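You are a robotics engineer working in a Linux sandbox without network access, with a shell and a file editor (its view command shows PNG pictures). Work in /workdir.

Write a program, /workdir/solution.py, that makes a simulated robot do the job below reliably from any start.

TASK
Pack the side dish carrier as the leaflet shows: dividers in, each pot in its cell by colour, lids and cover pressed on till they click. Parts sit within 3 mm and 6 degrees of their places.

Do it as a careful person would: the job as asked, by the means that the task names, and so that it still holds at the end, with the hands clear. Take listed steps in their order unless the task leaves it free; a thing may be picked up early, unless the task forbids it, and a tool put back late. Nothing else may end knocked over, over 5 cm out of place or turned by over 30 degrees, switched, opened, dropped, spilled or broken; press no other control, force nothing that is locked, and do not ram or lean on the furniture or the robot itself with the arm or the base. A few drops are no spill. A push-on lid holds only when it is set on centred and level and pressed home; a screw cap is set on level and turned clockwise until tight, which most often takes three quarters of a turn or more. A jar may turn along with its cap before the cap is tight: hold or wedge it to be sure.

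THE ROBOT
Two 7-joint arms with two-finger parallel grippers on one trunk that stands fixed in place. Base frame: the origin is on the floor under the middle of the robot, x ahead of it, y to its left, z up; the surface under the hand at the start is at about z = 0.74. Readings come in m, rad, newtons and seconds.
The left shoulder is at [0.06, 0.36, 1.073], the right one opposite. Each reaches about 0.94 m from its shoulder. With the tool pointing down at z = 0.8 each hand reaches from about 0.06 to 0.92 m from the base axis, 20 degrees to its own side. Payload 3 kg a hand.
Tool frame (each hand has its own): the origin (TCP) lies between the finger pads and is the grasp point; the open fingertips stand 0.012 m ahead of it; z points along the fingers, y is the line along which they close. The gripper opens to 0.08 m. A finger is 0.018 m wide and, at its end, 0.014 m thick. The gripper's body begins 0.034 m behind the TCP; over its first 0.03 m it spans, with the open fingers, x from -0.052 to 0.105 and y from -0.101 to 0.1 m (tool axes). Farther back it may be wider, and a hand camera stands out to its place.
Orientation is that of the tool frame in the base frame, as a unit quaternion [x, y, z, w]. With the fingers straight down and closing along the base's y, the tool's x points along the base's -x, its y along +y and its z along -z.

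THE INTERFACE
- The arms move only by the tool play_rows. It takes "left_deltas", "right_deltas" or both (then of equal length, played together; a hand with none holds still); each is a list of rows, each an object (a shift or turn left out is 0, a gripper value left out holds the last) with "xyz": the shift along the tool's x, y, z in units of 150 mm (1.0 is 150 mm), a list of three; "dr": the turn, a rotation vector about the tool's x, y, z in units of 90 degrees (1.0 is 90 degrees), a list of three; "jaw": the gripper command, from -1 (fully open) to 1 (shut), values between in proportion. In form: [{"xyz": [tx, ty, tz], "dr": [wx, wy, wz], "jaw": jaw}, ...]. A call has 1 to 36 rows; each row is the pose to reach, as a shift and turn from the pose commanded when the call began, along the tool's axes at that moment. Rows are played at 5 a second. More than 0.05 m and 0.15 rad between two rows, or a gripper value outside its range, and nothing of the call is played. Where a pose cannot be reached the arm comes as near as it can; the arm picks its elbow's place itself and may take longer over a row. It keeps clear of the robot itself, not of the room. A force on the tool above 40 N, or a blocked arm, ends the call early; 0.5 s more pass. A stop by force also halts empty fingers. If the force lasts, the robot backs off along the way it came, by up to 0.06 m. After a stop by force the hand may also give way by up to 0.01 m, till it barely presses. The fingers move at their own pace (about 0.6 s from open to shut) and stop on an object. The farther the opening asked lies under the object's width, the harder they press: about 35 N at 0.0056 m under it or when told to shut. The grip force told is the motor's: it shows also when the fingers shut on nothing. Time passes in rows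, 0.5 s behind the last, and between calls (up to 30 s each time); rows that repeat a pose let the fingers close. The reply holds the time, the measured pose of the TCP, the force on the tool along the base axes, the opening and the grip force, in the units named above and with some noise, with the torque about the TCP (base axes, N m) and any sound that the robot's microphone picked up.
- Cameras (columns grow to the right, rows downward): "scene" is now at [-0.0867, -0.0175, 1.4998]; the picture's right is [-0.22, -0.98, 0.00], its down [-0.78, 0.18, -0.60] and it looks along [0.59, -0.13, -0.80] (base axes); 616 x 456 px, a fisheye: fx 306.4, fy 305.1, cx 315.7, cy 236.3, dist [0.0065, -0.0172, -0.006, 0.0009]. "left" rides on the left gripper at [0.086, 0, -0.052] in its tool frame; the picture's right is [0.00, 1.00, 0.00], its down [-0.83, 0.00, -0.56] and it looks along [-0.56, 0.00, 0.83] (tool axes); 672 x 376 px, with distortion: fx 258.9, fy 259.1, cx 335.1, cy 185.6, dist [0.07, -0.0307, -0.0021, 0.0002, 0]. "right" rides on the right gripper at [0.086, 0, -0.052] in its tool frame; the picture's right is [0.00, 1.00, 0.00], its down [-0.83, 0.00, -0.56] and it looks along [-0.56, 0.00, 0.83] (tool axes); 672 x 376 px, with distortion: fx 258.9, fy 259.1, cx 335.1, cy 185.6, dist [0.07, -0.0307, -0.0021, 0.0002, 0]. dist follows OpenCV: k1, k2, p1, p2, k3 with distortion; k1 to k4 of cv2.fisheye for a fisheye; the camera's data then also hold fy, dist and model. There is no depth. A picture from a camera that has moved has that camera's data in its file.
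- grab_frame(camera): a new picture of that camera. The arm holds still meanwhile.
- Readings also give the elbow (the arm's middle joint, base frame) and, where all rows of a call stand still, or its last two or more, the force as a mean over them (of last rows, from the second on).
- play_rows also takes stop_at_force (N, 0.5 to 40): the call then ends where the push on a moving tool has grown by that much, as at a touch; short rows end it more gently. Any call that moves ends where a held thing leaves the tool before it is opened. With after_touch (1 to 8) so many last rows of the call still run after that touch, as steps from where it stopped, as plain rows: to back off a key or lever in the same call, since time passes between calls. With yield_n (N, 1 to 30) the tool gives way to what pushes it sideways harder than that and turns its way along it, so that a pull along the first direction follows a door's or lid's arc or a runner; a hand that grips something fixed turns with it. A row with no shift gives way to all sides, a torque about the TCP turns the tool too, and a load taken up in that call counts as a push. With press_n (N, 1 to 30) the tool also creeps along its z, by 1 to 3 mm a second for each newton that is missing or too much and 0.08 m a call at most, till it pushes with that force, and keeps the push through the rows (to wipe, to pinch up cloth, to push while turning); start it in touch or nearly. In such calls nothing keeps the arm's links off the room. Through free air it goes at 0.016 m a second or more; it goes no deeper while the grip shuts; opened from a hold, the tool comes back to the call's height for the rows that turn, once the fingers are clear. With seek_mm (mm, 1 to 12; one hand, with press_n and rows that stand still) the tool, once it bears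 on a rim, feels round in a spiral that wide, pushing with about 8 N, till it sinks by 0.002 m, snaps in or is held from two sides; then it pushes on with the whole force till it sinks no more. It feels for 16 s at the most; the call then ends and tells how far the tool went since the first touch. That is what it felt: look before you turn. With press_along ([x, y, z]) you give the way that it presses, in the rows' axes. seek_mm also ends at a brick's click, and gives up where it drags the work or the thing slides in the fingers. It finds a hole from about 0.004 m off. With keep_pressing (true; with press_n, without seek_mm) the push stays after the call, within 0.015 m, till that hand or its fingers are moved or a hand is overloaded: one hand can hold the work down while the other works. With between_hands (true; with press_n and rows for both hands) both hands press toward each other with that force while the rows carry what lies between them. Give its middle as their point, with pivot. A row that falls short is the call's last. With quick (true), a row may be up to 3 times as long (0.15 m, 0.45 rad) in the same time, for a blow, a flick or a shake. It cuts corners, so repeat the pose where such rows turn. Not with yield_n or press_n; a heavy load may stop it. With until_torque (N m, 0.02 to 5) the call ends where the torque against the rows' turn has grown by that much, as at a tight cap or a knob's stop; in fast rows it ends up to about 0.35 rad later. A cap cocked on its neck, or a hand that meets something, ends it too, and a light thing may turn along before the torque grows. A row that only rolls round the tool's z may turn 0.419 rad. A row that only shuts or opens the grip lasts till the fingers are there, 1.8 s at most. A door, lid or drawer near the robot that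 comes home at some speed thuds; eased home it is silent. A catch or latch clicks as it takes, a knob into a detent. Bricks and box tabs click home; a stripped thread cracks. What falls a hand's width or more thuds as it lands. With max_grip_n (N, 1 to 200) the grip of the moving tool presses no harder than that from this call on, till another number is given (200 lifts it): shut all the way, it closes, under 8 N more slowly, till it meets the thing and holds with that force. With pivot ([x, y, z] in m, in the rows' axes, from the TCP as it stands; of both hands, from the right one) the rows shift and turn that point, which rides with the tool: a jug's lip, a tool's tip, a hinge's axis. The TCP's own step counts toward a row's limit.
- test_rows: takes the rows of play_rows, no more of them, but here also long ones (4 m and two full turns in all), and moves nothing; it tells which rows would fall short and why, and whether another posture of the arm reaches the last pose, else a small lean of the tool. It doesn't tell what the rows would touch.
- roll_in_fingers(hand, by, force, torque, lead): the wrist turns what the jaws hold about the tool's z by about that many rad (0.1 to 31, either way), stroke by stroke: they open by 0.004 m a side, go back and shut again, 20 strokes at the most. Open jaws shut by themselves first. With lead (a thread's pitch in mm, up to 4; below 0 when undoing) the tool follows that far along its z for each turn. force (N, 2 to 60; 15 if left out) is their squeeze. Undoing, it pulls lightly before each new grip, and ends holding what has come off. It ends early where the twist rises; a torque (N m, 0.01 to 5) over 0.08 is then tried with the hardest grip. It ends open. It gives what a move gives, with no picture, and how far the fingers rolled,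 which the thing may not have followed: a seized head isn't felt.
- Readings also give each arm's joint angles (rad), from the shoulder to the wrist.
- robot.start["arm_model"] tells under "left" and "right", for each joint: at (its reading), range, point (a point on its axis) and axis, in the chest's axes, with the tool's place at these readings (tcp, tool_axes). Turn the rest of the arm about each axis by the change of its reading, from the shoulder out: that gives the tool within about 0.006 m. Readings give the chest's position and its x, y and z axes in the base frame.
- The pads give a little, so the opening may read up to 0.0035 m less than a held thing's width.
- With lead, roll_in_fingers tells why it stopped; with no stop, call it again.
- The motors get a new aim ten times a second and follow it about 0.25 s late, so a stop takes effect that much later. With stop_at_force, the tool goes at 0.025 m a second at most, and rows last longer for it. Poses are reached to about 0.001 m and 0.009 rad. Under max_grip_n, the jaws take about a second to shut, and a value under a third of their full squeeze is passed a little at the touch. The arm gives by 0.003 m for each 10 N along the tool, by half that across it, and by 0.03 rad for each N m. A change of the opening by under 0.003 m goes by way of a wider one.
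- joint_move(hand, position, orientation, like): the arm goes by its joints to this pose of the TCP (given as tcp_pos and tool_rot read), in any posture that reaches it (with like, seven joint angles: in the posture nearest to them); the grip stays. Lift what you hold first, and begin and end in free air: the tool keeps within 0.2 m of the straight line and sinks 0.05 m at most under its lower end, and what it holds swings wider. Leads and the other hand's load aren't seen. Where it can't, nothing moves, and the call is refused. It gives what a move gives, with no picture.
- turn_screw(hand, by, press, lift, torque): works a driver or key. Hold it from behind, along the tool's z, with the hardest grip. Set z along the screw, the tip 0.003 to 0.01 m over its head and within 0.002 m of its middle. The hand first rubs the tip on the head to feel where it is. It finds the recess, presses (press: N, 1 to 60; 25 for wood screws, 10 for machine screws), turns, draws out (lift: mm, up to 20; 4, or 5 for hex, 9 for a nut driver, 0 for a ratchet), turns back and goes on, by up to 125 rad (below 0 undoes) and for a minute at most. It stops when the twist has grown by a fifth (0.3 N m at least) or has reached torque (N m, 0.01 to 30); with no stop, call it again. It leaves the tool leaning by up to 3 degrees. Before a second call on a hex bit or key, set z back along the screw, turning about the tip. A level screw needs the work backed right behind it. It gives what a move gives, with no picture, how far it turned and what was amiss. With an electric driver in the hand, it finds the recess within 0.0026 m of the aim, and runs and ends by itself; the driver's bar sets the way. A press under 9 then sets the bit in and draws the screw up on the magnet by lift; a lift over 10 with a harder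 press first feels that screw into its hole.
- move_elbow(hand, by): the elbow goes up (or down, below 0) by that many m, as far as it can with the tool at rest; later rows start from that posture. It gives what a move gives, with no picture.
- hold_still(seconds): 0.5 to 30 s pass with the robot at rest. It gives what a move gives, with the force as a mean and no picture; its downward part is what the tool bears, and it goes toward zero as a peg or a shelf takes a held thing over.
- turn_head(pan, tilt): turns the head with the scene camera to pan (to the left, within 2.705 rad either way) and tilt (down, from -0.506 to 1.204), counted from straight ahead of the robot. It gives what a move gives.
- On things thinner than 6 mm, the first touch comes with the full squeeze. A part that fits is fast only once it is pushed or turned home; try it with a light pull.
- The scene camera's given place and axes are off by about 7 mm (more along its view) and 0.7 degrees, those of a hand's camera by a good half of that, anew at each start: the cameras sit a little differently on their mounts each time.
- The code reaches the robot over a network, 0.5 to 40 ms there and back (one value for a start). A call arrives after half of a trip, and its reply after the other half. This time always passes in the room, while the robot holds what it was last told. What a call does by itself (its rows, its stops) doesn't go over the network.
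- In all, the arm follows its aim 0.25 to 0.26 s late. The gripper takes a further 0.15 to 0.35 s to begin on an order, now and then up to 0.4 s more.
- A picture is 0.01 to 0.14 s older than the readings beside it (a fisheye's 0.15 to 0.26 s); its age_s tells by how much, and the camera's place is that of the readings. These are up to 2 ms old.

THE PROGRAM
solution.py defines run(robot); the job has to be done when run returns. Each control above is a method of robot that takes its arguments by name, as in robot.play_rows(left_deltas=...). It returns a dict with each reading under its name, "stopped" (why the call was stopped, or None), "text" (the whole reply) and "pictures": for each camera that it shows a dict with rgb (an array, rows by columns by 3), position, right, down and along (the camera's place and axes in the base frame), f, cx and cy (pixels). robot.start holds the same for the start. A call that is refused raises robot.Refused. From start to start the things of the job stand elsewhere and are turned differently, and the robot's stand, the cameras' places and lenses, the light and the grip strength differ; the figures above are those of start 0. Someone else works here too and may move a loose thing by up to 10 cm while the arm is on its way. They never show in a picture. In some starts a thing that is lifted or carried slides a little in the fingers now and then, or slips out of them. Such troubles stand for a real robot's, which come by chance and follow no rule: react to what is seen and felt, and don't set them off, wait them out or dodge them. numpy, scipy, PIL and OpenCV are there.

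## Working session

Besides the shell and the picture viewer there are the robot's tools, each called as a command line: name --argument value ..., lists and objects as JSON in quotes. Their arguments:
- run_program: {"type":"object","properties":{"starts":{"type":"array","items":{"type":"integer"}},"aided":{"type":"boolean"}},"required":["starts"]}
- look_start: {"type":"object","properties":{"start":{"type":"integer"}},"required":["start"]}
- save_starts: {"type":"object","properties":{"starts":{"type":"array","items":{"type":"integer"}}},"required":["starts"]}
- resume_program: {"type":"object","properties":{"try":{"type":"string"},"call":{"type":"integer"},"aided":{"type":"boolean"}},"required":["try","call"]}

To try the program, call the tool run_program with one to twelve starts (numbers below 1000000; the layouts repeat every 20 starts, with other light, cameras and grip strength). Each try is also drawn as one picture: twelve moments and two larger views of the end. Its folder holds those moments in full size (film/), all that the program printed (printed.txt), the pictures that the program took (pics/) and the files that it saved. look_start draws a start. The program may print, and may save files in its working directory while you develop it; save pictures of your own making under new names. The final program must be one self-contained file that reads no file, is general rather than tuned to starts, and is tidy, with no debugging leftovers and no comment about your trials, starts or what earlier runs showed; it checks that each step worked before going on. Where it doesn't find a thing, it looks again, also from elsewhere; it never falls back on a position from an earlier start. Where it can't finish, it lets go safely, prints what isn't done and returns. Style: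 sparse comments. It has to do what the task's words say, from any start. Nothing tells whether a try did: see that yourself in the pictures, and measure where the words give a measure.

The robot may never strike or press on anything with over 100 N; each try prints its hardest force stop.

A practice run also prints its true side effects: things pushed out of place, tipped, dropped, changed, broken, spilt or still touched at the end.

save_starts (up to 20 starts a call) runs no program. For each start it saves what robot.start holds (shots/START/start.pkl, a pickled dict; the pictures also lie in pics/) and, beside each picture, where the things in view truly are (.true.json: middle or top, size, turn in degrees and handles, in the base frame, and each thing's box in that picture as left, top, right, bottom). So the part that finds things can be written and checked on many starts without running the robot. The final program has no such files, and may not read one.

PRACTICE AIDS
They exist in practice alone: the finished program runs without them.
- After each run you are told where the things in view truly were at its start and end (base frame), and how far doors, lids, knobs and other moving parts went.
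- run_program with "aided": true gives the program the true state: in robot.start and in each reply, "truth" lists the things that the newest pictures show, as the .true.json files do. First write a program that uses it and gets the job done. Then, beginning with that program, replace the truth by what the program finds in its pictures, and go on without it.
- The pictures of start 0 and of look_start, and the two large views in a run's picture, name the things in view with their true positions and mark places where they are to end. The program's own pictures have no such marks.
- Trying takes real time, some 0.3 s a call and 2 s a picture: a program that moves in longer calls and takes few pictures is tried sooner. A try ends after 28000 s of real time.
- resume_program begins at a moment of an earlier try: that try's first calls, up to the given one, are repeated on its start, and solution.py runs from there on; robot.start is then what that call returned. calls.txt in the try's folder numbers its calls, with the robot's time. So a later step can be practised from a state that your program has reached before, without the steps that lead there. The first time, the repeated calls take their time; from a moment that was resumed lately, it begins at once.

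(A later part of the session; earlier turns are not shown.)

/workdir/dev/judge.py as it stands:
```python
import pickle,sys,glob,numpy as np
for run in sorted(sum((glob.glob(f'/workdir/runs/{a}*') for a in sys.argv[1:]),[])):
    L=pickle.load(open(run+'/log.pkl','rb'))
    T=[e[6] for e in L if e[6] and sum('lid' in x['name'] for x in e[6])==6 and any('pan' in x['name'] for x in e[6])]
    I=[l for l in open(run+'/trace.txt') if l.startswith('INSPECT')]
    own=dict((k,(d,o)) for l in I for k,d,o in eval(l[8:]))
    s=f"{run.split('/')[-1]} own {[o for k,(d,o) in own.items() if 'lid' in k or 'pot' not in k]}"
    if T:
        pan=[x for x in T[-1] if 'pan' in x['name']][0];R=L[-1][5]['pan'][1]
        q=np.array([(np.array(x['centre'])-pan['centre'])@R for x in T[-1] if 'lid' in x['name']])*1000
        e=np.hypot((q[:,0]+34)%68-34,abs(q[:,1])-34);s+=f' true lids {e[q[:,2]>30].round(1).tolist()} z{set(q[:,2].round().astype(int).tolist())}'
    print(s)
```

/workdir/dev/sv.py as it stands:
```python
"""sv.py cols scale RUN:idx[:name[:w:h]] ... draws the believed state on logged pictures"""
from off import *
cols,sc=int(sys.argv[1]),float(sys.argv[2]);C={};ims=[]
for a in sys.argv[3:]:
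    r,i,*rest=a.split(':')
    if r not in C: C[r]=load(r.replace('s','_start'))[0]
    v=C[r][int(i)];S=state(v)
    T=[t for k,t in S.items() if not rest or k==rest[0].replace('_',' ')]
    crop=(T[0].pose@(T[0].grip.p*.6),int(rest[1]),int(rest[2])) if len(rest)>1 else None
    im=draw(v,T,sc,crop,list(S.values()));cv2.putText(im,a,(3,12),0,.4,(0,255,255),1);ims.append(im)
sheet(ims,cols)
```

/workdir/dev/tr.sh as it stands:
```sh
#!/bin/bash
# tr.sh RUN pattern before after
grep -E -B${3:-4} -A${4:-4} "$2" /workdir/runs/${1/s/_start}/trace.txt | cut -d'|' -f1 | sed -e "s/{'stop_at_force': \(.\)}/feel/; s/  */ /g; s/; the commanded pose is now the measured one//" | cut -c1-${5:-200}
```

run_program --starts '[60,61,62,63,64,65,67,68,71,73,76,79]'

```text
start 60: the program ran to its end; ended at 599 s after 381 calls; force stops 0; side effects: none; picture: runs/025_start60/film.png
truly, at the start (base frame, m): carrier pan middle [0.493, -0.119, 0.753], turned -91.0 degrees; long divider middle [0.671, -0.113, 0.762], turned -97.0 degrees; short divider middle [0.612, -0.106, 0.762], turned -97.0 degrees; short divider middle [0.641, -0.109, 0.762], turned -97.0 degrees; kimchi pot middle [0.426, 0.188, 0.763], turned 175.0 degrees; spinach pot middle [0.681, 0.051, 0.763], turned -150.0 degrees; pickled radish pot middle [0.58, 0.286, 0.763], turned 68.0 degrees; black bean pot middle [0.403, 0.075, 0.763], turned -108.0 degrees; bean sprout pot middle [0.614, 0.172, 0.763], turned 113.0 degrees; seaweed pot middle [0.553, 0.085, 0.763], turned 21.0 degrees; pot lid middle [0.356, -0.02, 0.751], turned -106.0 degrees; pot lid middle [0.349, -0.111, 0.751], turned 82.0 degrees; pot lid middle [0.358, -0.2, 0.751], turned 150.0 degrees; pot lid middle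 [0.413, -0.298, 0.751], turned 91.0 degrees; pot lid middle [0.513, -0.287, 0.751], turned 97.0 degrees; pot lid middle [0.677, -0.289, 0.751], turned 80.0 degrees
truly, at the end (base frame, m): carrier pan middle [0.493, -0.119, 0.753], turned -91.0 degrees; carrier cover middle [0.493, -0.119, 0.798], turned 90.0 degrees; brown carton back bottom flap middle [0.606, 0.725, 0.751], turned to 0.0 degrees (shut 90.0, open 0.0)
truly, parts that move: brown carton back bottom flap turns from 90 (shut) to 0 (open) degrees: 0 at the start, 0 to 0 on the way, 0 at the end
The lid of the red pot sits 2 mm off in the fingers.
Trying again: the lid of the red pot needs a new grip.
The lid of the blue pot sits 5 mm off in the fingers.
Trying again: the lid of the blue pot needs a new grip.
The carrier is packed.

start 61: the program ran to its end; ended at 574 s after 344 calls; force stops 0; side effects: none; picture: runs/025_start61/film.png
truly, at the start (base frame, m): carrier pan middle [0.461, -0.165, 0.753], turned -95.0 degrees; long divider middle [0.659, -0.142, 0.762], turned -90.0 degrees; short divider middle [0.599, -0.141, 0.762], turned -90.0 degrees; short divider middle [0.629, -0.142, 0.762], turned -90.0 degrees; kimchi pot middle [0.325, 0.239, 0.763], turned -126.0 degrees; spinach pot middle [0.516, 0.037, 0.763], turned -118.0 degrees; pickled radish pot middle [0.469, 0.201, 0.763], turned -127.0 degrees; black bean pot middle [0.365, 0.141, 0.763], turned -78.0 degrees; bean sprout pot middle [0.636, 0.174, 0.763], turned -118.0 degrees; seaweed pot middle [0.382, 0.041, 0.763], turned 150.0 degrees; pot lid middle [0.277, -0.033, 0.751], turned -3.0 degrees; pot lid middle [0.311, -0.161, 0.751], turned 58.0 degrees; pot lid middle [0.303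, -0.28, 0.751], turned -108.0 degrees; pot lid middle [0.373, -0.388, 0.751], turned 74.0 degrees; pot lid middle [0.485, -0.341, 0.751], turned 41.0 degrees; pot lid middle [0.626, -0.333, 0.751], turned 172.0 degrees
truly, at the end (base frame, m): carrier pan middle [0.461, -0.162, 0.753], turned -95.0 degrees; carrier cover middle [0.461, -0.162, 0.798], turned 85.0 degrees; brown carton back bottom flap middle [0.556, 0.675, 0.751], turned to 0.0 degrees (shut 90.0, open 0.0); brown carton back wall middle [0.65, 0.675, 0.751], turned to 178.0 degrees (shut 90.0, open 0.0); red tape gun middle [0.659, 0.457, 0.769], turned 6.0 degrees; brown carton front bottom flap middle [0.556, 0.825, 0.742], turned to 0.0 degrees (shut 90.0, open 0.0)
truly, parts that move: brown carton back bottom flap turns from 90 (shut) to 0 (open) degrees: 0 at the start, 0 to 0 on the way, 0 at the end; brown carton back wall turns from 90 (shut) to 0 (open) degrees: 178 at the start, 178 to 178 on the way, 178 at the end; brown carton front bottom flap turns from 90 (shut) to 0 (open) degrees: 0 at the start, 0 to 0 on the way, 0 at the end
Trying again: the long divider stopped 8 mm over its seat.
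Trying again: the long divider stopped 8 mm over its seat.
The long divider sits 12 mm off in the fingers.
Trying again: the left arm did not arrive (out of reach).
The carrier is packed.

start 62: the program ran to its end; ended at 485 s after 310 calls; force stops 0; side effects: none; picture: runs/025_start62/film.png
truly, at the start (base frame, m): carrier pan middle [0.554, 0.046, 0.753], turned -95.0 degrees; long divider middle [0.754, 0.037, 0.762], turned -69.0 degrees; short divider middle [0.698, 0.015, 0.762], turned -69.0 degrees; short divider middle [0.726, 0.026, 0.762], turned -69.0 degrees; kimchi pot middle [0.412, 0.336, 0.763], turned 58.0 degrees; spinach pot middle [0.751, 0.191, 0.763], turned -177.0 degrees; pickled radish pot middle [0.557, 0.328, 0.763], turned 65.0 degrees; black bean pot middle [0.434, 0.218, 0.763], turned -48.0 degrees; bean sprout pot middle [0.674, 0.346, 0.763], turned -69.0 degrees; seaweed pot middle [0.549, 0.236, 0.763], turned 0.0 degrees; pot lid middle [0.413, 0.129, 0.751], turned 91.0 degrees; pot lid middle [0.415, 0.023, 0.751], turned 20.0 degrees; pot lid middle [0.412, -0.064, 0.751], turned 93.0 degrees; pot lid middle [0.425, -0.158, 0.751], turned 15.0 degrees; pot lid middle [0.535, -0.168, 0.751], turned 117.0 degrees; pot lid middle [0.679, -0.167, 0.751], turned 170.0 degrees
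truly, at the end (base frame, m): carrier pan middle [0.554, 0.046, 0.753], turned -95.0 degrees; carrier cover middle [0.554, 0.046, 0.798], turned 85.0 degrees
The carrier is packed.

start 63: the program ran to its end; ended at 490 s after 314 calls; force stops 0; side effects: none; picture: runs/025_start63/film.png
truly, at the start (base frame, m): carrier pan middle [0.451, -0.023, 0.753], turned -83.0 degrees; long divider middle [0.648, -0.082, 0.762], turned -98.0 degrees; short divider middle [0.589, -0.074, 0.762], turned -98.0 degrees; short divider middle [0.618, -0.078, 0.762], turned -98.0 degrees; kimchi pot middle [0.332, 0.334, 0.763], turned 111.0 degrees; spinach pot middle [0.627, 0.169, 0.763], turned 20.0 degrees; pickled radish pot middle [0.434, 0.326, 0.763], turned 20.0 degrees; black bean pot middle [0.384, 0.196, 0.763], turned 22.0 degrees; bean sprout pot middle [0.626, 0.315, 0.763], turned -25.0 degrees; seaweed pot middle [0.508, 0.223, 0.763], turned -1.0 degrees; pot lid middle [0.311, 0.061, 0.751], turned 93.0 degrees; pot lid middle [0.298, -0.021, 0.751], turned 102.0 degrees; pot lid middle [0.3, -0.154, 0.751], turned 102.0 degrees; pot lid middle [0.381, -0.195, 0.751], turned 92.0 degrees; pot lid middle [0.471, -0.204, 0.751], turned 88.0 degrees; pot lid middle [0.57, -0.192, 0.751], turned -170.0 degrees
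truly, at the end (base frame, m): carrier pan middle [0.451, -0.023, 0.753], turned -83.0 degrees; carrier cover middle [0.451, -0.023, 0.798], turned 97.0 degrees; red tape gun middle [0.658, 0.607, 0.769], turned 6.0 degrees; brown carton right bottom flap middle [0.56, 0.79, 0.744], turned to -0.0 degrees (shut 90.0, open 0.0); brown carton back bottom flap middle [0.556, 0.825, 0.751], turned to 0.0 degrees (shut 90.0, open 0.0); bed plate middle [0.595, -0.805, 0.768], turned -90.0 degrees
truly, parts that move: brown carton right bottom flap turns from 90 (shut) to 0 (open) degrees: -0 at the start, -0 to -0 on the way, -0 at the end; brown carton back bottom flap turns from 90 (shut) to 0 (open) degrees: 0 at the start, 0 to 0 on the way, 0 at the end
The carrier is packed.

start 64: the program ran to its end; ended at 584 s after 364 calls; force stops 0; side effects: none; picture: runs/025_start64/film.png
truly, at the start (base frame, m): carrier pan middle [0.455, 0.03, 0.753], turned -90.0 degrees; long divider middle [0.644, 0.05, 0.762], turned -78.0 degrees; short divider middle [0.585, 0.037, 0.762], turned -78.0 degrees; short divider middle [0.614, 0.044, 0.762], turned -78.0 degrees; kimchi pot middle [0.318, 0.348, 0.763], turned 81.0 degrees; spinach pot middle [0.561, 0.273, 0.763], turned 16.0 degrees; pickled radish pot middle [0.454, 0.298, 0.763], turned -62.0 degrees; black bean pot middle [0.351, 0.224, 0.763], turned 158.0 degrees; bean sprout pot middle [0.456, 0.42, 0.763], turned 73.0 degrees; seaweed pot middle [0.458, 0.204, 0.763], turned -57.0 degrees; pot lid middle [0.313, 0.114, 0.751], turned -179.0 degrees; pot lid middle [0.328, 0.036, 0.751], turned 98.0 degrees; pot lid middle [0.317, -0.064, 0.751], turned -85.0 degrees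; pot lid middle [0.311, -0.16, 0.751], turned 74.0 degrees; pot lid middle [0.419, -0.157, 0.751], turned 80.0 degrees; pot lid middle [0.625, -0.099, 0.751], turned -98.0 degrees
truly, at the end (base frame, m): carrier pan middle [0.455, 0.029, 0.753], turned -90.0 degrees; carrier cover middle [0.455, 0.029, 0.798], turned 90.0 degrees; bed plate middle [0.595, -0.755, 0.768], turned -90.0 degrees; red tape gun middle [0.659, 0.657, 0.769], turned 6.0 degrees; ribbed plate rest middle [0.635, -0.755, 0.748], turned -90.0 degrees
Trying again: the long divider has left the fingers.
Trying again: the red pot is not between the fingers.
Trying again: the green pot has left the fingers.
The carrier is packed.

start 65: the program ran to its end; ended at 503 s after 312 calls; force stops 0; side effects: none; picture: runs/025_start65/film.png
truly, at the start (base frame, m): carrier pan middle [0.555, -0.07, 0.753], turned -90.0 degrees; long divider middle [0.72, -0.004, 0.762], turned -93.0 degrees; short divider middle [0.66, -0.001, 0.762], turned -93.0 degrees; short divider middle [0.69, -0.002, 0.762], turned -93.0 degrees; kimchi pot middle [0.463, 0.27, 0.763], turned -51.0 degrees; spinach pot middle [0.642, 0.117, 0.763], turned -137.0 degrees; pickled radish pot middle [0.553, 0.223, 0.763], turned -88.0 degrees; black bean pot middle [0.477, 0.162, 0.763], turned -75.0 degrees; bean sprout pot middle [0.65, 0.248, 0.763], turned -76.0 degrees; seaweed pot middle [0.561, 0.079, 0.763], turned 90.0 degrees; pot lid middle [0.42, 0.014, 0.751], turned 47.0 degrees; pot lid middle [0.394, -0.079, 0.751], turned -95.0 degrees; pot lid middle [0.428, -0.167, 0.751], turned -3.0 degrees; pot lid middle [0.44, -0.314, 0.751], turned 112.0 degrees; pot lid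 middle [0.565, -0.3, 0.751], turned 2.0 degrees; pot lid middle [0.667, -0.238, 0.751], turned -100.0 degrees
truly, at the end (base frame, m): carrier pan middle [0.555, -0.07, 0.753], turned -90.0 degrees; carrier cover middle [0.555, -0.07, 0.798], turned 90.0 degrees
The carrier is packed.

start 67: the program ran to its end; ended at 594 s after 374 calls; force stops 0; side effects: none; picture: runs/025_start67/film.png
truly, at the start (base frame, m): carrier pan middle [0.608, -0.137, 0.753], turned -92.0 degrees; long divider middle [0.804, -0.134, 0.762], turned -86.0 degrees; short divider middle [0.745, -0.139, 0.762], turned -86.0 degrees; short divider middle [0.774, -0.137, 0.762], turned -86.0 degrees; kimchi pot middle [0.499, 0.229, 0.763], turned 132.0 degrees; spinach pot middle [0.728, 0.021, 0.763], turned -91.0 degrees; pickled radish pot middle [0.589, 0.158, 0.763], turned -78.0 degrees; black bean pot middle [0.533, 0.045, 0.763], turned 95.0 degrees; bean sprout pot middle [0.763, 0.143, 0.763], turned 2.0 degrees; seaweed pot middle [0.631, 0.03, 0.763], turned -94.0 degrees; pot lid middle [0.457, -0.067, 0.751], turned 164.0 degrees; pot lid middle [0.464, -0.164, 0.751], turned 101.0 degrees; pot lid middle [0.454, -0.26, 0.751], turned 100.0 degrees; pot lid middle [0.52, -0.369, 0.751], turned 116.0 degrees; pot lid middle [0.626, -0.38, 0.751], turned 67.0 degrees; pot lid middle [0.745, -0.326, 0.751], turned -92.0 degrees
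truly, at the end (base frame, m): carrier pan middle [0.608, -0.137, 0.753], turned -92.0 degrees; carrier cover middle [0.608, -0.137, 0.798], turned -92.0 degrees
Trying again: the black pot has left the fingers.
Trying again: the white pot has left the fingers.
Trying again: the lid of the white pot is not between the fingers.
The carrier is packed.

start 68: the program ran to its end; ended at 507 s after 312 calls; force stops 0; side effects: none; picture: runs/025_start68/film.png
truly, at the start (base frame, m): carrier pan middle [0.505, -0.02, 0.753], turned -90.0 degrees; long divider middle [0.687, -0.03, 0.762], turned -89.0 degrees; short divider middle [0.627, -0.031, 0.762], turned -89.0 degrees; short divider middle [0.657, -0.031, 0.762], turned -89.0 degrees; kimchi pot middle [0.345, 0.214, 0.763], turned -169.0 degrees; spinach pot middle [0.658, 0.15, 0.763], turned 0.0 degrees; pickled radish pot middle [0.631, 0.231, 0.763], turned 119.0 degrees; black bean pot middle [0.421, 0.151, 0.763], turned -174.0 degrees; bean sprout pot middle [0.631, 0.362, 0.763], turned -20.0 degrees; seaweed pot middle [0.53, 0.211, 0.763], turned 146.0 degrees; pot lid middle [0.324, 0.088, 0.751], turned 67.0 degrees; pot lid middle [0.355, -0.009, 0.751], turned 113.0 degrees; pot lid middle [0.352, -0.147, 0.751], turned 81.0 degrees; pot lid middle [0.439, -0.196, 0.751], turned 83.0 degrees; pot lid middle [0.549, -0.196, 0.751], turned 93.0 degrees; pot lid middle [0.694, -0.198, 0.751], turned -82.0 degrees
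truly, at the end (base frame, m): carrier pan middle [0.505, -0.02, 0.753], turned -90.0 degrees; carrier cover middle [0.505, -0.02, 0.798], turned 90.0 degrees
The carrier is packed.

start 71: the program ran to its end; ended at 692 s after 324 calls; force stops 1, the hardest at 40 N; side effects: none; picture: runs/025_start71/film.png
truly, at the start (base frame, m): carrier pan middle [0.605, -0.184, 0.753], turned -88.0 degrees; long divider middle [0.779, -0.131, 0.762], turned -83.0 degrees; short divider middle [0.72, -0.138, 0.762], turned -83.0 degrees; short divider middle [0.75, -0.135, 0.762], turned -83.0 degrees; kimchi pot middle [0.5, 0.201, 0.763], turned -142.0 degrees; spinach pot middle [0.689, 0.022, 0.763], turned -76.0 degrees; pickled radish pot middle [0.612, 0.119, 0.763], turned -147.0 degrees; black bean pot middle [0.51, 0.0, 0.763], turned -176.0 degrees; bean sprout pot middle [0.635, 0.25, 0.763], turned -167.0 degrees; seaweed pot middle [0.606, -0.028, 0.763], turned 83.0 degrees; pot lid middle [0.475, -0.078, 0.751], turned 90.0 degrees; pot lid middle [0.458, -0.172, 0.751], turned 112.0 degrees; pot lid middle [0.454, -0.298, 0.751], turned 75.0 degrees; pot lid middle [0.535, -0.345, 0.751], turned 90.0 degrees; pot lid middle [0.61, -0.34, 0.751], turned 91.0 degrees; pot lid middle [0.764, -0.344, 0.751], turned 89.0 degrees
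truly, at the end (base frame, m): carrier pan middle [0.601, -0.183, 0.753], turned -86.0 degrees; long divider middle [0.601, -0.183, 0.761], turned -86.0 degrees; short divider middle [0.501, -0.05, 0.75], turned 175.0 degrees; short divider middle [0.74, -0.018, 0.762], turned -83.0 degrees; kimchi pot middle [0.5, 0.201, 0.763], turned -142.0 degrees; spinach pot middle [0.663, 0.046, 0.763], turned -58.0 degrees; pickled radish pot middle [0.612, 0.119, 0.763], turned -147.0 degrees; black bean pot middle [0.51, 0.003, 0.763], turned -176.0 degrees; bean sprout pot middle [0.635, 0.25, 0.763], turned -167.0 degrees; seaweed pot middle [0.606, -0.028, 0.763], turned 83.0 degrees; pot lid middle [0.475, -0.079, 0.751], turned 89.0 degrees; pot lid middle [0.458, -0.172, 0.751], turned 112.0 degrees; pot lid middle [0.454, -0.298, 0.751], turned 75.0 degrees; pot lid middle [0.535, -0.345, 0.751], turned 90.0 degrees; pot lid middle [0.61, -0.34, 0.751], turned 91.0 degrees; pot lid middle [0.764, -0.344, 0.751], turned 89.0 degrees
Trying again: the left short divider has left the fingers.
Trying again: the hand met something on its way down to the left short divider.
Trying again: the hand met something on its way down to the left short divider.
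Trying again: the fingers shut to 0 mm on the left short divider.
Trying again: the hand met something on its way down to the left short divider.
Trying again: the fingers shut to 0 mm on the left short divider.
Trying again: the hand met something on its way down to the left short divider.
Trying again: the fingers shut to 0 mm on the left short divider.
Trying again: the fingers shut to 0 mm on the left short divider.
Trying again: the fingers shut to 0 mm on the left short divider.
Trying again: the fingers shut to 0 mm on the left short divider.
Trying again: the fingers shut to 0 mm on the left short divider.
Trying again: the fingers shut to 0 mm on the left short divider.
Trying again: the fingers shut to 0 mm on the left short divider.
Giving up: the left short divider would not go into its place.
Not in place: left short divider, right short divider, red pot, green pot, yellow pot, black pot, white pot, blue pot, lid of the red pot, lid of the green pot, lid of the yellow pot, lid of the black pot, lid of the white pot, lid of the blue pot, cover.

start 73: the program ran to its end; ended at 517 s after 326 calls; force stops 1, the hardest at 40 N; side effects: none; picture: runs/025_start73/film.png
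truly, at the start (base frame, m): carrier pan middle [0.447, -0.059, 0.753], turned -81.0 degrees; long divider middle [0.634, -0.048, 0.762], turned -85.0 degrees; short divider middle [0.574, -0.053, 0.762], turned -85.0 degrees; short divider middle [0.604, -0.051, 0.762], turned -85.0 degrees; kimchi pot middle [0.338, 0.242, 0.763], turned 172.0 degrees; spinach pot middle [0.599, 0.125, 0.763], turned 108.0 degrees; pickled radish pot middle [0.436, 0.222, 0.763], turned -105.0 degrees; black bean pot middle [0.315, 0.143, 0.763], turned -78.0 degrees; bean sprout pot middle [0.606, 0.231, 0.763], turned -72.0 degrees; seaweed pot middle [0.445, 0.106, 0.763], turned 95.0 degrees; pot lid middle [0.283, 0.04, 0.751], turned -110.0 degrees; pot lid middle [0.289, -0.049, 0.751], turned 87.0 degrees; pot lid middle [0.294, -0.242, 0.751], turned -152.0 degrees; pot lid middle [0.387, -0.291, 0.751], turned 102.0 degrees; pot lid middle [0.473, -0.255, 0.751], turned 77.0 degrees; pot lid middle [0.593, -0.204, 0.751], turned 94.0 degrees
truly, at the end (base frame, m): carrier pan middle [0.447, -0.059, 0.753], turned -81.0 degrees; carrier cover middle [0.447, -0.059, 0.798], turned 100.0 degrees; brown carton back bottom flap middle [0.556, 0.775, 0.751], turned to 0.0 degrees (shut 90.0, open 0.0); red tape gun middle [0.658, 0.557, 0.769], turned 6.0 degrees
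truly, parts that move: brown carton back bottom flap turns from 90 (shut) to 0 (open) degrees: 0 at the start, 0 to 0 on the way, 0 at the end
Trying again: the blue pot is not between the fingers.
The carrier is packed.

start 76: the program ran to its end; ended at 556 s after 346 calls; force stops 0; side effects: none; picture: runs/025_start76/film.png
truly, at the start (base frame, m): carrier pan middle [0.605, -0.02, 0.753], turned -90.0 degrees; long divider middle [0.804, -0.066, 0.762], turned -84.0 degrees; short divider middle [0.744, -0.073, 0.762], turned -84.0 degrees; short divider middle [0.774, -0.07, 0.762], turned -84.0 degrees; kimchi pot middle [0.531, 0.366, 0.763], turned 173.0 degrees; spinach pot middle [0.746, 0.103, 0.763], turned 60.0 degrees; pickled radish pot middle [0.722, 0.344, 0.763], turned -23.0 degrees; black bean pot middle [0.498, 0.202, 0.763], turned -122.0 degrees; bean sprout pot middle [0.596, 0.263, 0.763], turned 173.0 degrees; seaweed pot middle [0.644, 0.145, 0.763], turned -12.0 degrees; pot lid middle [0.454, 0.109, 0.751], turned 77.0 degrees; pot lid middle [0.445, -0.025, 0.751], turned 86.0 degrees; pot lid middle [0.44, -0.125, 0.751], turned -151.0 degrees; pot lid middle [0.544, -0.202, 0.751], turned 88.0 degrees; pot lid middle [0.639, -0.183, 0.751], turned 112.0 degrees; pot lid middle [0.732, -0.234, 0.751], turned 88.0 degrees
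truly, at the end (base frame, m): carrier pan middle [0.605, -0.02, 0.753], turned -90.0 degrees; carrier cover middle [0.605, -0.02, 0.798], turned 90.0 degrees
Trying again: the red pot is not between the fingers.
The carrier is packed.

start 79: the program ran to its end; ended at 556 s after 343 calls; force stops 0; side effects: none; picture: runs/025_start79/film.png
truly, at the start (base frame, m): carrier pan middle [0.609, -0.136, 0.753], turned -88.0 degrees; long divider middle [0.782, -0.146, 0.762], turned -93.0 degrees; short divider middle [0.722, -0.142, 0.762], turned -93.0 degrees; short divider middle [0.752, -0.144, 0.762], turned -93.0 degrees; kimchi pot middle [0.532, 0.176, 0.763], turned 71.0 degrees; spinach pot middle [0.769, 0.041, 0.763], turned -112.0 degrees; pickled radish pot middle [0.631, 0.244, 0.763], turned -61.0 degrees; black bean pot middle [0.466, 0.075, 0.763], turned 121.0 degrees; bean sprout pot middle [0.761, 0.162, 0.763], turned 154.0 degrees; seaweed pot middle [0.679, 0.036, 0.763], turned 129.0 degrees; pot lid middle [0.481, -0.031, 0.751], turned 82.0 degrees; pot lid middle [0.427, -0.117, 0.751], turned 111.0 degrees; pot lid middle [0.441, -0.233, 0.751], turned 17.0 degrees; pot lid middle [0.511, -0.333, 0.751], turned 111.0 degrees; pot lid middle [0.61, -0.306, 0.751], turned 65.0 degrees; pot lid middle [0.765, -0.323, 0.751], turned 176.0 degrees
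truly, at the end (base frame, m): carrier pan middle [0.609, -0.136, 0.753], turned -88.0 degrees; carrier cover middle [0.609, -0.136, 0.798], turned 92.0 degrees
Trying again: the cover has left the fingers.
The carrier is packed.
```

```bash
cd /workdir/dev; cp ../solution.py fallback_025.py; python judge.py 025 | cut -c1-100; ./tr.sh 025s73 'above 40|force on the tool' 4 3 260; echo; ./tr.sh 016s53 'above 40|force on the tool' 2 1 160; echo; ./tr.sh 025s61 'stopped 8' 6 0 170
```

```text
025_start60 own [1.0, 1.2, 1.1, 0.7, 0.8, 1.1, 1.1, 1.6, 0.7, 0.6]
025_start61 own [0.2, 1.7, 1.5, 0.2, 0.2, 0.3, 0.9, 0.4, 0.5, 1.8]
025_start62 own [1.4, 1.2, 1.4, 0.6, 0.8, 0.9, 0.2, 0.7, 0.6, 0.8]
025_start63 own [0.7, 0.4, 1.6, 1.1, 0.3, 0.5, 1.0, 1.1, 0.7, 1.8]
025_start64 own [1.6, 1.3, 1.1, 0.5, 1.2, 0.6, 0.7, 0.8, 0.7, 1.2]
025_start65 own [0.4, 1.0, 1.2, 0.4, 1.3, 1.1, 0.6, 1.0, 0.7, 1.2]
025_start67 own [0.6, 0.9, 1.2, 0.4, 0.4, 1.1, 0.4, 1.1, 0.4, 0.9]
025_start68 own [0.8, 1.1, 1.5, 0.6, 1.6, 0.8, 0.2, 0.8, 1.6, 0.9]
025_start71 own [0.8]
025_start73 own [1.3, 0.3, 1.4, 1.0, 1.5, 1.5, 0.9, 0.7, 1.3, 0.6]
025_start76 own [0.8, 0.7, 0.4, 0.5, 0.4, 0.6, 0.8, 1.2, 0.9, 0.8]
025_start79 own [0.9, 0.8, 1.8, 0.3, 0.5, 0.1, 1.2, 0.3, 0.9, 0.4]
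check_grip lid of the yellow pot True 0.84->0.84 fit 0.86 [-0.4 -0. 0.6] [ 0 -6 0] at [ 0.4914 -0.1206 0.8066] y0.690 moved 0.0 0s
 #243 t385.8 r n3 [ 0.4923 -0.12 0.8217] y0.69 e[ 0.8 -0.4 -0.2] [-2 -1 0] F[0.2, 0.3, -0.5] w0.0147 
 #244 t387.2 r n6 [ 0.4923 -0.1199 0.8112] y0.69 e[ 0.8 -0.3 10.3] [-2 -1 0] F[0.7, 0.1, 0.3] w0.0147 feel TOUCH 
 #245 t388.7 r n5 [ 0.4928 -0.1199 0.809 ] y0.69 e[ 0.5 -0. -2.2] [-4 5 2] F[-4.1, -2.1, 12.8] w0.0147 {'press_n': 15} 
 #246 t389.6 r n8 [ 0.4927 -0.1198 0.8064] y0.69 e[-0.1 0.1 -2.6] [-1 -3 0] F[-0.4, 0.1, 1.2] w0.0147 {'press_n': 28} stopped in row 3 (right hand): the force on the tool passed its limit at 40 N (the readings are from after the stop) {'heard': 'snap', 'stops 
 #247 t390.9 r n2 [ 0.4928 -0.1198 0.8065] y0.69 e[0.1 0. 0.1] [0 6 0] F[0.4, -0.2, 0.0] w0.0298 {'stops so far': '1, the hardest at 40 N'} 
 #248 t392.2 r n4 [ 0.4933 -0.1196 0.8361] y0.69 e[ 0.5 0.2 -0.4] [0 6 2] F[0.5, 0.7, -0.5] w0.0298 {'stops so far': '1, the hardest at 40 N'} 
 #249 t393.8 r n5 [ 0.4753 -0.0821 0.9469] y0.70 e[ 0.1 1.8 -0.1] [-1 0 4] F[-0.3, -0.9, -0.3] w0.0801 {'stops so far': '1, the hardest at 40 N'} 

 #216 picture 69 right
gone? lid of the red pot False sight 0.62 share 1.00
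 #217 t345.1 r n3 [ 0.3873 -0.2919 0.7639] y-0.00 e[ 0.2 -0.1 0.3] [ -2 -11 -4] F[-0.3, 0.0, 0.7] w0.0146 {'max_grip_n': 30} stopped in row 1 (right hand): the 
 #218 t346.5 r n4 [ 0.3867 -0.2921 0.7785] y-0.00 e[-0.4 -0.2 -0.4] [ -2 -11 -4] F[0.5, -0.7, -0.6] w0.0146 {'stops so far': '1, the hardest at 40 N'} 

 #40 picture 16 right
gone? pan False sight 1.39 share 1.00
check_grip long divider True 1.00->1.00 fit 1.00 [-0.5 -0. -0.1] [ 0 -6 0] at [ 0.4606 -0.1649 0.7915] y-1.660 moved 0.0 0s
 #41 t82.5 l n3 [ 0.4627 -0.1474 0.8216] y-1.66 e[0.5 0.1 0.4] [ 0 3 -2] F[-0.2, 0.2, 0.7] w0.0021 
 #42 t84.5 l n12 [ 0.4625 -0.1483 0.8009] y-1.66 e[ 0.3 -0.8 24.7] [ 2 4 -3] F[-0.2, 0.0, -0.2] w0.0021 feel TOUCH 
 #43 t87.0 l n10 [ 0.4627 -0.1464 0.789 ] y-1.66 e[ 0.2 1.9 -11.9] [-16 2 -2] F[-1.2, 2.8, 10.6] w0.0021 {'press_n': 10, 'yield_n': 3} 
PRINT Trying again: the long divider stopped 8 mm over its seat.
--
 #49 picture 18 right
gone? pan False sight 1.40 share 1.00
check_grip long divider True 0.82->0.82 fit 1.00 [ 0.4 -0. 2.2] [ 0 -79 0] at [ 0.46 -0.1648 0.7925] y-1.661 moved 0.0 0s
 #50 t96.7 l n3 [ 0.4618 -0.1472 0.8214] y-1.66 e[-0.4 0.3 0.2] [-1 4 -2] F[0.0, 0.1, 0.3] w0.0021 
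 #51 t99.2 l n12 [ 0.462 -0.1471 0.7911] y-1.65 e[-0.2 0.4 14.9] [-3 -6 4] F[0.5, 0.3, -0.8] w0.0021 feel TOUCH 
 #52 t101.7 l n10 [ 0.4624 -0.1469 0.789 ] y-1.65 e[ 0.4 0.2 -2.1] [-7 -6 5] F[-0.2, 2.3, 10.0] w0.0021 {'press_n': 10, 'yield_n': 3} 
PRINT Trying again: the long divider stopped 8 mm over its seat.
```

```bash
cd /workdir/dev; grep -n -E "press_n|FALLEN|PLAN|PRINT|left the tool|force on the tool" ../runs/025_start71/trace.txt | cut -d'|' -f1 | sed -e "s/  */ /g; s/; the commanded pose is now the measured one//; s/ left short divider//; s/PRINT Trying again/!/; s/pics \[\([0-9]*\)[^]]*\]/@\1/" | cut -c1-150
```

```text
49:PLAN long divider right cost 1.8 [ 0. 0. 36.] [-0.08 0. 0. ] open 0.013 makeshift False yaw 0.00 0s
77:PLAN right cost 1.5 [-18. 0. 36.] [0. 0. 0.] open 0.013 makeshift False yaw 0.00 0s
89: #59 t117.0 r n21 [ 0.6521 -0.1546 0.8356] y0.83 e[65.7 -3.3 7.1] [ 2 0 799] F[-1.3, -0.1, 0.1] w0.0001 stopped in row 13 (right hand): the held th
90:!: the has left the fingers.
101:FALLEN True @21 s 1.00 at [ 0.7128 -0.1492 0.7562] 3s
103:PLAN left cost 9.7 [62.5 13. 17. ] [-0. 2.22 2.22] open 0.050 makeshift True yaw 0.00 0s
106:!: the hand met something on its way down to the.
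122:FALLEN True @27 s 0.99 at [ 0.7128 -0.1492 0.7559] 3s
126: #89 t188.7 r n8 [ 0.7136 -0.1492 0.7747] y-0.27 e[ 0.3 0.2 -1.8] [ 6 -12 1] F[-2.6, -2.6, 10.7] w0.0392 {'press_n': 12} 
127: #90 t192.8 r n10 [ 0.7047 -0.0717 0.7722] y0.12 e[ 0.5 -2.8 -2.5] [-13 -9 -2] F[0.7, -5.5, 9.9] w0.0403 {'press_n': 12, 'stop_at_force': 26} 
144:FALLEN True @33 s 1.00 at [ 0.7063 -0.0858 0.7562] 3s
147: #106 t224.6 r n8 [ 0.7072 -0.0859 0.775 ] y-0.27 e[ 0.8 0.2 -1.7] [ 7 -7 4] F[-3.3, -1.3, 11.0] w0.0392 {'press_n': 12} 
148: #107 t227.3 r n10 [ 0.7108 -0.0486 0.7757] y-0.40 e[ -1.3 -39.1 0.7] [ 4 -14 274] F[-2.3, -0.5, 2.8] w0.0419 {'press_n': 12, 'stop_at_force': 26}
166:FALLEN True @39 s 0.99 at [ 0.7133 -0.0532 0.756 ] 3s
167:PLAN right cost 13.3 [23.8 0. 24. ] [-0.9 0. 0. ] open 0.042 makeshift False yaw 0.00 0s
170:!: the hand met something on its way down to the.
186:FALLEN True @45 s 1.00 at [ 0.7133 -0.0534 0.756 ] 3s
190: #140 t294.0 r n8 [ 0.7144 -0.053 0.7728] y-0.31 e[ 0.5 0.1 -2.9] [14 -9 5] F[-3.1, -1.7, 12.2] w0.0393 {'press_n': 12} {'stops so far': '1, the h
191: #141 t296.5 r n10 [ 0.6956 -0.0232 0.7712] y-0.73 e[ 3. -3. -1.6] [ 5 -15 -10] F[3.1, -5.3, 12.9] w0.0397 {'press_n': 12, 'stop_at_force': 26} {'
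209:FALLEN True @51 s 0.99 at [ 0.7087 -0.0404 0.7549] 3s
210:PLAN right cost 14.8 [ 21.5 -10.9 19.8] [-0.35 -1.8 2.32] open 0.050 makeshift True yaw 0.00 0s
215:!: the fingers shut to 0 mm on the.
234:FALLEN True @57 s 0.99 at [ 0.6934 -0.0314 0.7513] 3s
236:PLAN left cost 11.8 [29.7 15.3 17. ] [0.31 2.06 2.06] open 0.050 makeshift True yaw 3.14 0s
239:!: the hand met something on its way down to the.
256:FALLEN True @63 s 1.00 at [ 0.6942 -0.0313 0.7509] 3s
258:PLAN right cost 11.8 [ 20.3 -15.3 17. ] [-0.31 -2.06 2.06] open 0.050 makeshift True yaw 0.00 0s
263:!: the fingers shut to 0 mm on the.
281:FALLEN True @69 s 0.99 at [ 0.6942 -0.0312 0.7501] 3s
282:PLAN right cost 9.1 [ 34. -13. 17.] [ 0. -2.22 2.22] open 0.050 makeshift True yaw 3.14 0s
285:!: the hand met something on its way down to the.
302:FALLEN True @75 s 1.00 at [ 0.6938 -0.0313 0.7513] 3s
304:PLAN left cost 12.8 [20.3 15.3 17. ] [ 0.31 -2.06 -2.06] open 0.040 makeshift True yaw 3.14 0s
320:!: the fingers shut to 0 mm on the.
342:!: the fingers shut to 0 mm on the.
354:!: the fingers shut to 0 mm on the.
366:!: the fingers shut to 0 mm on the.
378:!: the fingers shut to 0 mm on the.
390:!: the fingers shut to 0 mm on the.
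402:PLAN UNWIND right [ 0.545 -0.984 -0.979 2.623 -0.794 1.318 -0.593] [ 0.358 -0.805 -0.846 2.646 -0.621 1.178 -0.738] None [0.2 0.1 0.1]
403:!: the fingers shut to 0 mm on the.
404:PRINT Giving up: the would not go into its place.
409:PLAN UNWIND left [-2.616 0.965 2.175 2.625 -0.773 1.304 -0.606] [ 0.602 -1.052 -1.007 2.613 -0.85 1.381 -0.546] None [ 0.4 0.1 -0.1]
410:PRINT Not in place:, right short divider, red pot, green pot, yellow pot, black pot, white pot, blue pot, lid of the red pot, lid of the green pot
```

```bash
cd /workdir/dev; sed -n '102,106p;167,170p;304,342p' ../runs/025_start71/trace.txt | grep -v picture | cut -d'|' -f1 | sed -e "s/  */ /g; s/ left short divider//; s/{'stops so far[^}]*}//; s/{'stop_at_force': \(.\)}/feel/" | cut -c1-150; python sv.py 5 1.5 025s71:21:left_short_divider:170:140 025s71:22:left_short_divider:170:140 025s71:23:left_short_divider:170:140 025s71:40:left_short_divider:170:140 025s71:52:left_short_divider:170:140 025s71:57:left_short_divider:170:140 025s71:58:left_short_divider:170:140  025s71:59:left_short_divider:170:140 025s71:85:black_pot:170:140 025s71:87:left_short_divider:170:140
```

```text
 #69 t140.9 r n14 [ 0.3706 -0.5502 1.0398] y0.70 e[ 0.6 -0.2 -0.2] [-1 -3 0] F[-0.7, 0.1, -1.5] w0.08 
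PLAN left cost 9.7 [62.5 13. 17. ] [-0. 2.22 2.22] open 0.050 makeshift True yaw 0.00 0s
 #71 t145.4 l n19 [ 0.7041 -0.088 0.8188] y-1.90 e[ 1.2 1.3 -2.1] [-1 3 6] F[-0.5, -0.2, 0.0] w0.0497 
 #72 t148.1 l n13 [ 0.7204 -0.0895 0.787 ] y-1.90 e[-5.7 0.1 14.8] [-1 3 6] F[-0.1, -0.3, 1.5] w0.0497 feel TOUCH 
PRINT Trying again: the hand met something on its way down to the.
PLAN right cost 13.3 [23.8 0. 24. ] [-0.9 0. 0. ] open 0.042 makeshift False yaw 0.00 0s
 #122 t255.8 r n19 [ 0.7335 -0.0391 0.7979] y1.28 e[0.9 0. 7.3] [ 0 -11 -5] F[-3.9, -1.3, 12.7] w0.0409  
 #123 t256.9 r n9 [ 0.7343 -0.0395 0.7984] y1.28 e[ 7.7 -6.3 36.6] [ 0 -11 -6] F[-0.5, 0.3, 3.6] w0.0415 feel TOUCH  
PRINT Trying again: the hand met something on its way down to the.
PLAN left cost 12.8 [20.3 15.3 17. ] [ 0.31 -2.06 -2.06] open 0.040 makeshift True yaw 3.14 0s
 #231 t491.0 l n18 [ 0.6954 -0.0338 0.8138] y-1.77 e[ 2.1 0.9 -0.7] [-2 4 7] F[0.0, 0.5, 0.0] w0.0401  
 #232 t494.3 l n14 [ 0.6979 -0.0113 0.7652] y-1.77 e[ 0. 0.8 -0.4] [-1 2 7] F[0.8, 0.2, -0.3] w0.0401 feel  
 #233 t496.4 l n3 [ 0.6981 -0.0111 0.7655] y-1.77 e[0.2 0.6 0.1] [-1 2 6] F[1.0, 0.6, -0.5] w0.0335 {'max_grip_n': 7}  
 #234 t497.4 l n2 [ 0.6981 -0.0111 0.7655] y-1.77 e[0.1 0.4 0.1] [-1 2 6] F[-0.1, 0.2, 0.0] w0.0329 {'max_grip_n': 30}  
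 #235 t498.5 l n3 [ 0.6975 -0.0027 0.7679] y-1.77 e[ 0.2 -0.3 -0.6] [-1 2 6] F[-0.6, -0.5, -0.3] w0.0329 feel  
 #236 t499.8 l n4 [ 0.6971 -0.0021 0.783 ] y-1.77 e[-0.3 0.4 -0.3] [3 0 7] F[0.1, -1.2, -2.9] w0.0329  
 #237 t504.2 l n19 [ 0.5251 -0.0096 0.9461] y-3.13 e[ 0.3 -0.4 1.2] [-2 5 2] F[0.6, 0.7, 0.1] w0.0328  
 #238 t507.3 r n13 [ 0.4338 -0.0942 1.0542] y-0.41 e[-0.6 -0.9 0.3] [-4 4 4] F[0.0, -0.3, 0.5] w0.0398  
 #239 t509.2 r n7 [ 0.4346 -0.026 0.9864] y-0.41 e[ 0.7 0.3 -0.2] [-1 3 4] F[0.7, -0.6, 0.6] w0.0398  
 #240 t511.2 r n7 [ 0.4341 -0.0084 0.9692] y-0.41 e[0.3 0.2 0.3] [-1 3 4] F[-0.4, 0.8, -0.5] w0.0398 feel  
 #241 t513.3 r n3 [ 0.4341 -0.0084 0.9692] y-0.41 e[0.2 0.2 0.2] [-1 3 4] F[-0.4, -0.6, 0.5] w0.0 {'max_grip_n': 30}  
 #242 t514.2 r n2 [ 0.4341 -0.0084 0.9692] y-0.41 e[0.1 0.1 0.1] [-1 3 4] F[0.0, 0.5, 1.3] w0.0 {'max_grip_n': 30}  
 #243 t515.9 r n2 [ 0.4341 -0.0084 0.9692] y-0.41 e[0.1 0.1 0.1] [-1 3 3] F[-0.4, -1.0, -0.6] w0.0798  
 #244 t517.5 r n5 [ 0.4346 -0.0929 1.0547] y-0.41 e[-0.1 0.2 0.5] [-1 1 2] F[0.6, 0.7, -0.2] w0.0798  
 #245 t520.6 r n13 [ 0.3689 -0.5494 1.0389] y0.70 e[-1.1 0.6 -1.1] [-1 4 2] F[0.7, -0.4, -0.9] w0.0798  
PRINT Trying again: the fingers shut to 0 mm on the.
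 #246 t521.9 l n4 [ 0.5245 -0.0099 0.9752] y-3.13 e[-0.5 -0.5 -0.4] [-2 5 2] F[0.1, 0.6, -0.5] w0.0328  
 #247 t524.2 l n9 [ 0.6555 -0.163 0.9543] y-2.79 e[ 0.8 0.3 -0.3] [0 2 2] F[0.2, 0.2, -0.7] w0.0328  
 #249 t527.8 l n15 [ 0.5744 -0.1324 0.9543] y-1.09 e[ 0.5 -0.1 -0.3] [ 0 0 -1] F[0.2, 0.1, 0.5] w0.0328  
 #251 t530.8 l n12 [ 0.5736 -0.1892 0.9607] y0.21 e[ 0.1 -0. -0.3] [-4 2 -2] F[0.7, 0.7, -0.1] w0.0328  
detect pan False 0.78->0.78 at [ 0.6007 -0.1833 0.74 ] y1.643 moved 0.0 2s
gone? green pot True sight 0.32 share 0.09
gone? lid of the green pot True sight 0.35 share 0.00
 #253 t535.9 r n7 [ 0.4837 -0.3765 0.9587] y1.10 e[ 0.4 -1. 0.2] [-1 6 -4] F[-0.7, 0.4, 0.2] w0.0798  
 #254 t540.7 l n21 [ 0.5354 -0.0489 0.9488] y-2.43 e[ 0. -0.7 0.5] [1 3 4] F[-0.5, -0.9, -0.2] w0.0328  
 #255 t542.6 l n7 [ 0.5244 -0.0084 0.9452] y-3.13 e[-0.4 0.8 0.3] [0 5 2] F[-0.1, 0.2, -0.7] w0.0328  
 #256 t546.0 r n14 [ 0.4341 -0.0918 1.0534] y-0.42 e[0.4 0.5 0.5] [0 2 1] F[-0.7, -0.4, -0.4] w0.0397  
 #257 t547.9 r n7 [ 0.4334 -0.0259 0.986 ] y-0.41 e[ 0.2 -0.8 0.3] [ 0 -1 2] F[-0.3, -0.1, 0.4] w0.0397  
 #258 t549.8 r n7 [ 0.4331 -0.0073 0.968 ] y-0.41 e[-0. 0.2 0. ] [ 0 -1 2] F[0.1, -0.3, -1.1] w0.0397 feel  
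 #259 t552.1 r n3 [ 0.4331 -0.0074 0.968 ] y-0.41 e[-0. 0. 0.] [ 0 -1 2] F[0.4, -0.2, 0.6] w0.0003 {'max_grip_n': 30}  
 #260 t553.1 r n2 [ 0.4331 -0.0074 0.968 ] y-0.41 e[-0. 0. 0.] [ 0 -1 2] F[-1.0, 0.2, 0.2] w0.0003 {'max_grip_n': 30}  
 #261 t554.8 r n2 [ 0.4331 -0.0074 0.968 ] y-0.41 e[-0. 0. 0.] [ 0 -1 2] F[-0.3, -0.1, -0.3] w0.0797  
 #262 t556.3 r n5 [ 0.4334 -0.0919 1.0536] y-0.41 e[-0.3 0.3 0.7] [0 0 0] F[0.4, -0.6, 0.6] w0.0797  
 #263 t559.4 r n13 [ 0.3686 -0.5503 1.0397] y0.70 e[-1.4 -0.3 -0.3] [ 3 -1 -2] F[-0.3, -0.3, -0.4] w0.0797  
PRINT Trying again: the fingers shut to 0 mm on the.Traceback (most recent call last):
  File "/workdir/dev/sv.py", line 7, in <module>
    v=C[r][int(i)];S=state(v)
      ~~~~^^^^^^^^
  File "/workdir/dev/off.py", line 12, in __getitem__
    v=list.__getitem__(s,i)
IndexError: list index out of range
```

View /workdir/dev/m.png

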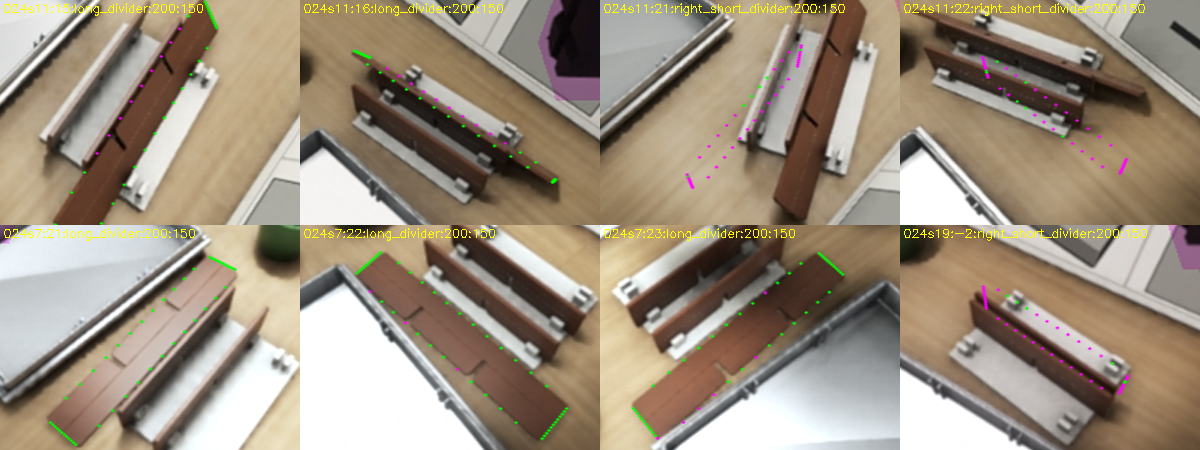

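```bash
cd /workdir/dev; python sv.py 5 1.5 025s71:21:left_short_divider:170:140 025s71:22:left_short_divider:170:140 025s71:23:left_short_divider:170:140 025s71:40:left_short_divider:170:140 025s71:52:left_short_divider:170:140 025s71:57:left_short_divider:170:140 025s71:58:left_short_divider:170:140  025s71:59:left_short_divider:170:140 025s71:40:right_short_divider:170:140 025s71:58:right_short_divider:170:140; cp m.png m2.png; python sv.py 3 0.6325 025s71:78:left_short_divider 025s71:79:left_short_divider 025s71:80:left_short_divider; python -c "
import cv2,numpy as np
a,b=cv2.imread('m2.png'),cv2.imread('m.png');cv2.imwrite('m.png',np.vstack([a,cv2.resize(b,(a.shape[1],b.shape[0]))]))"
```

```text
(no output)
```

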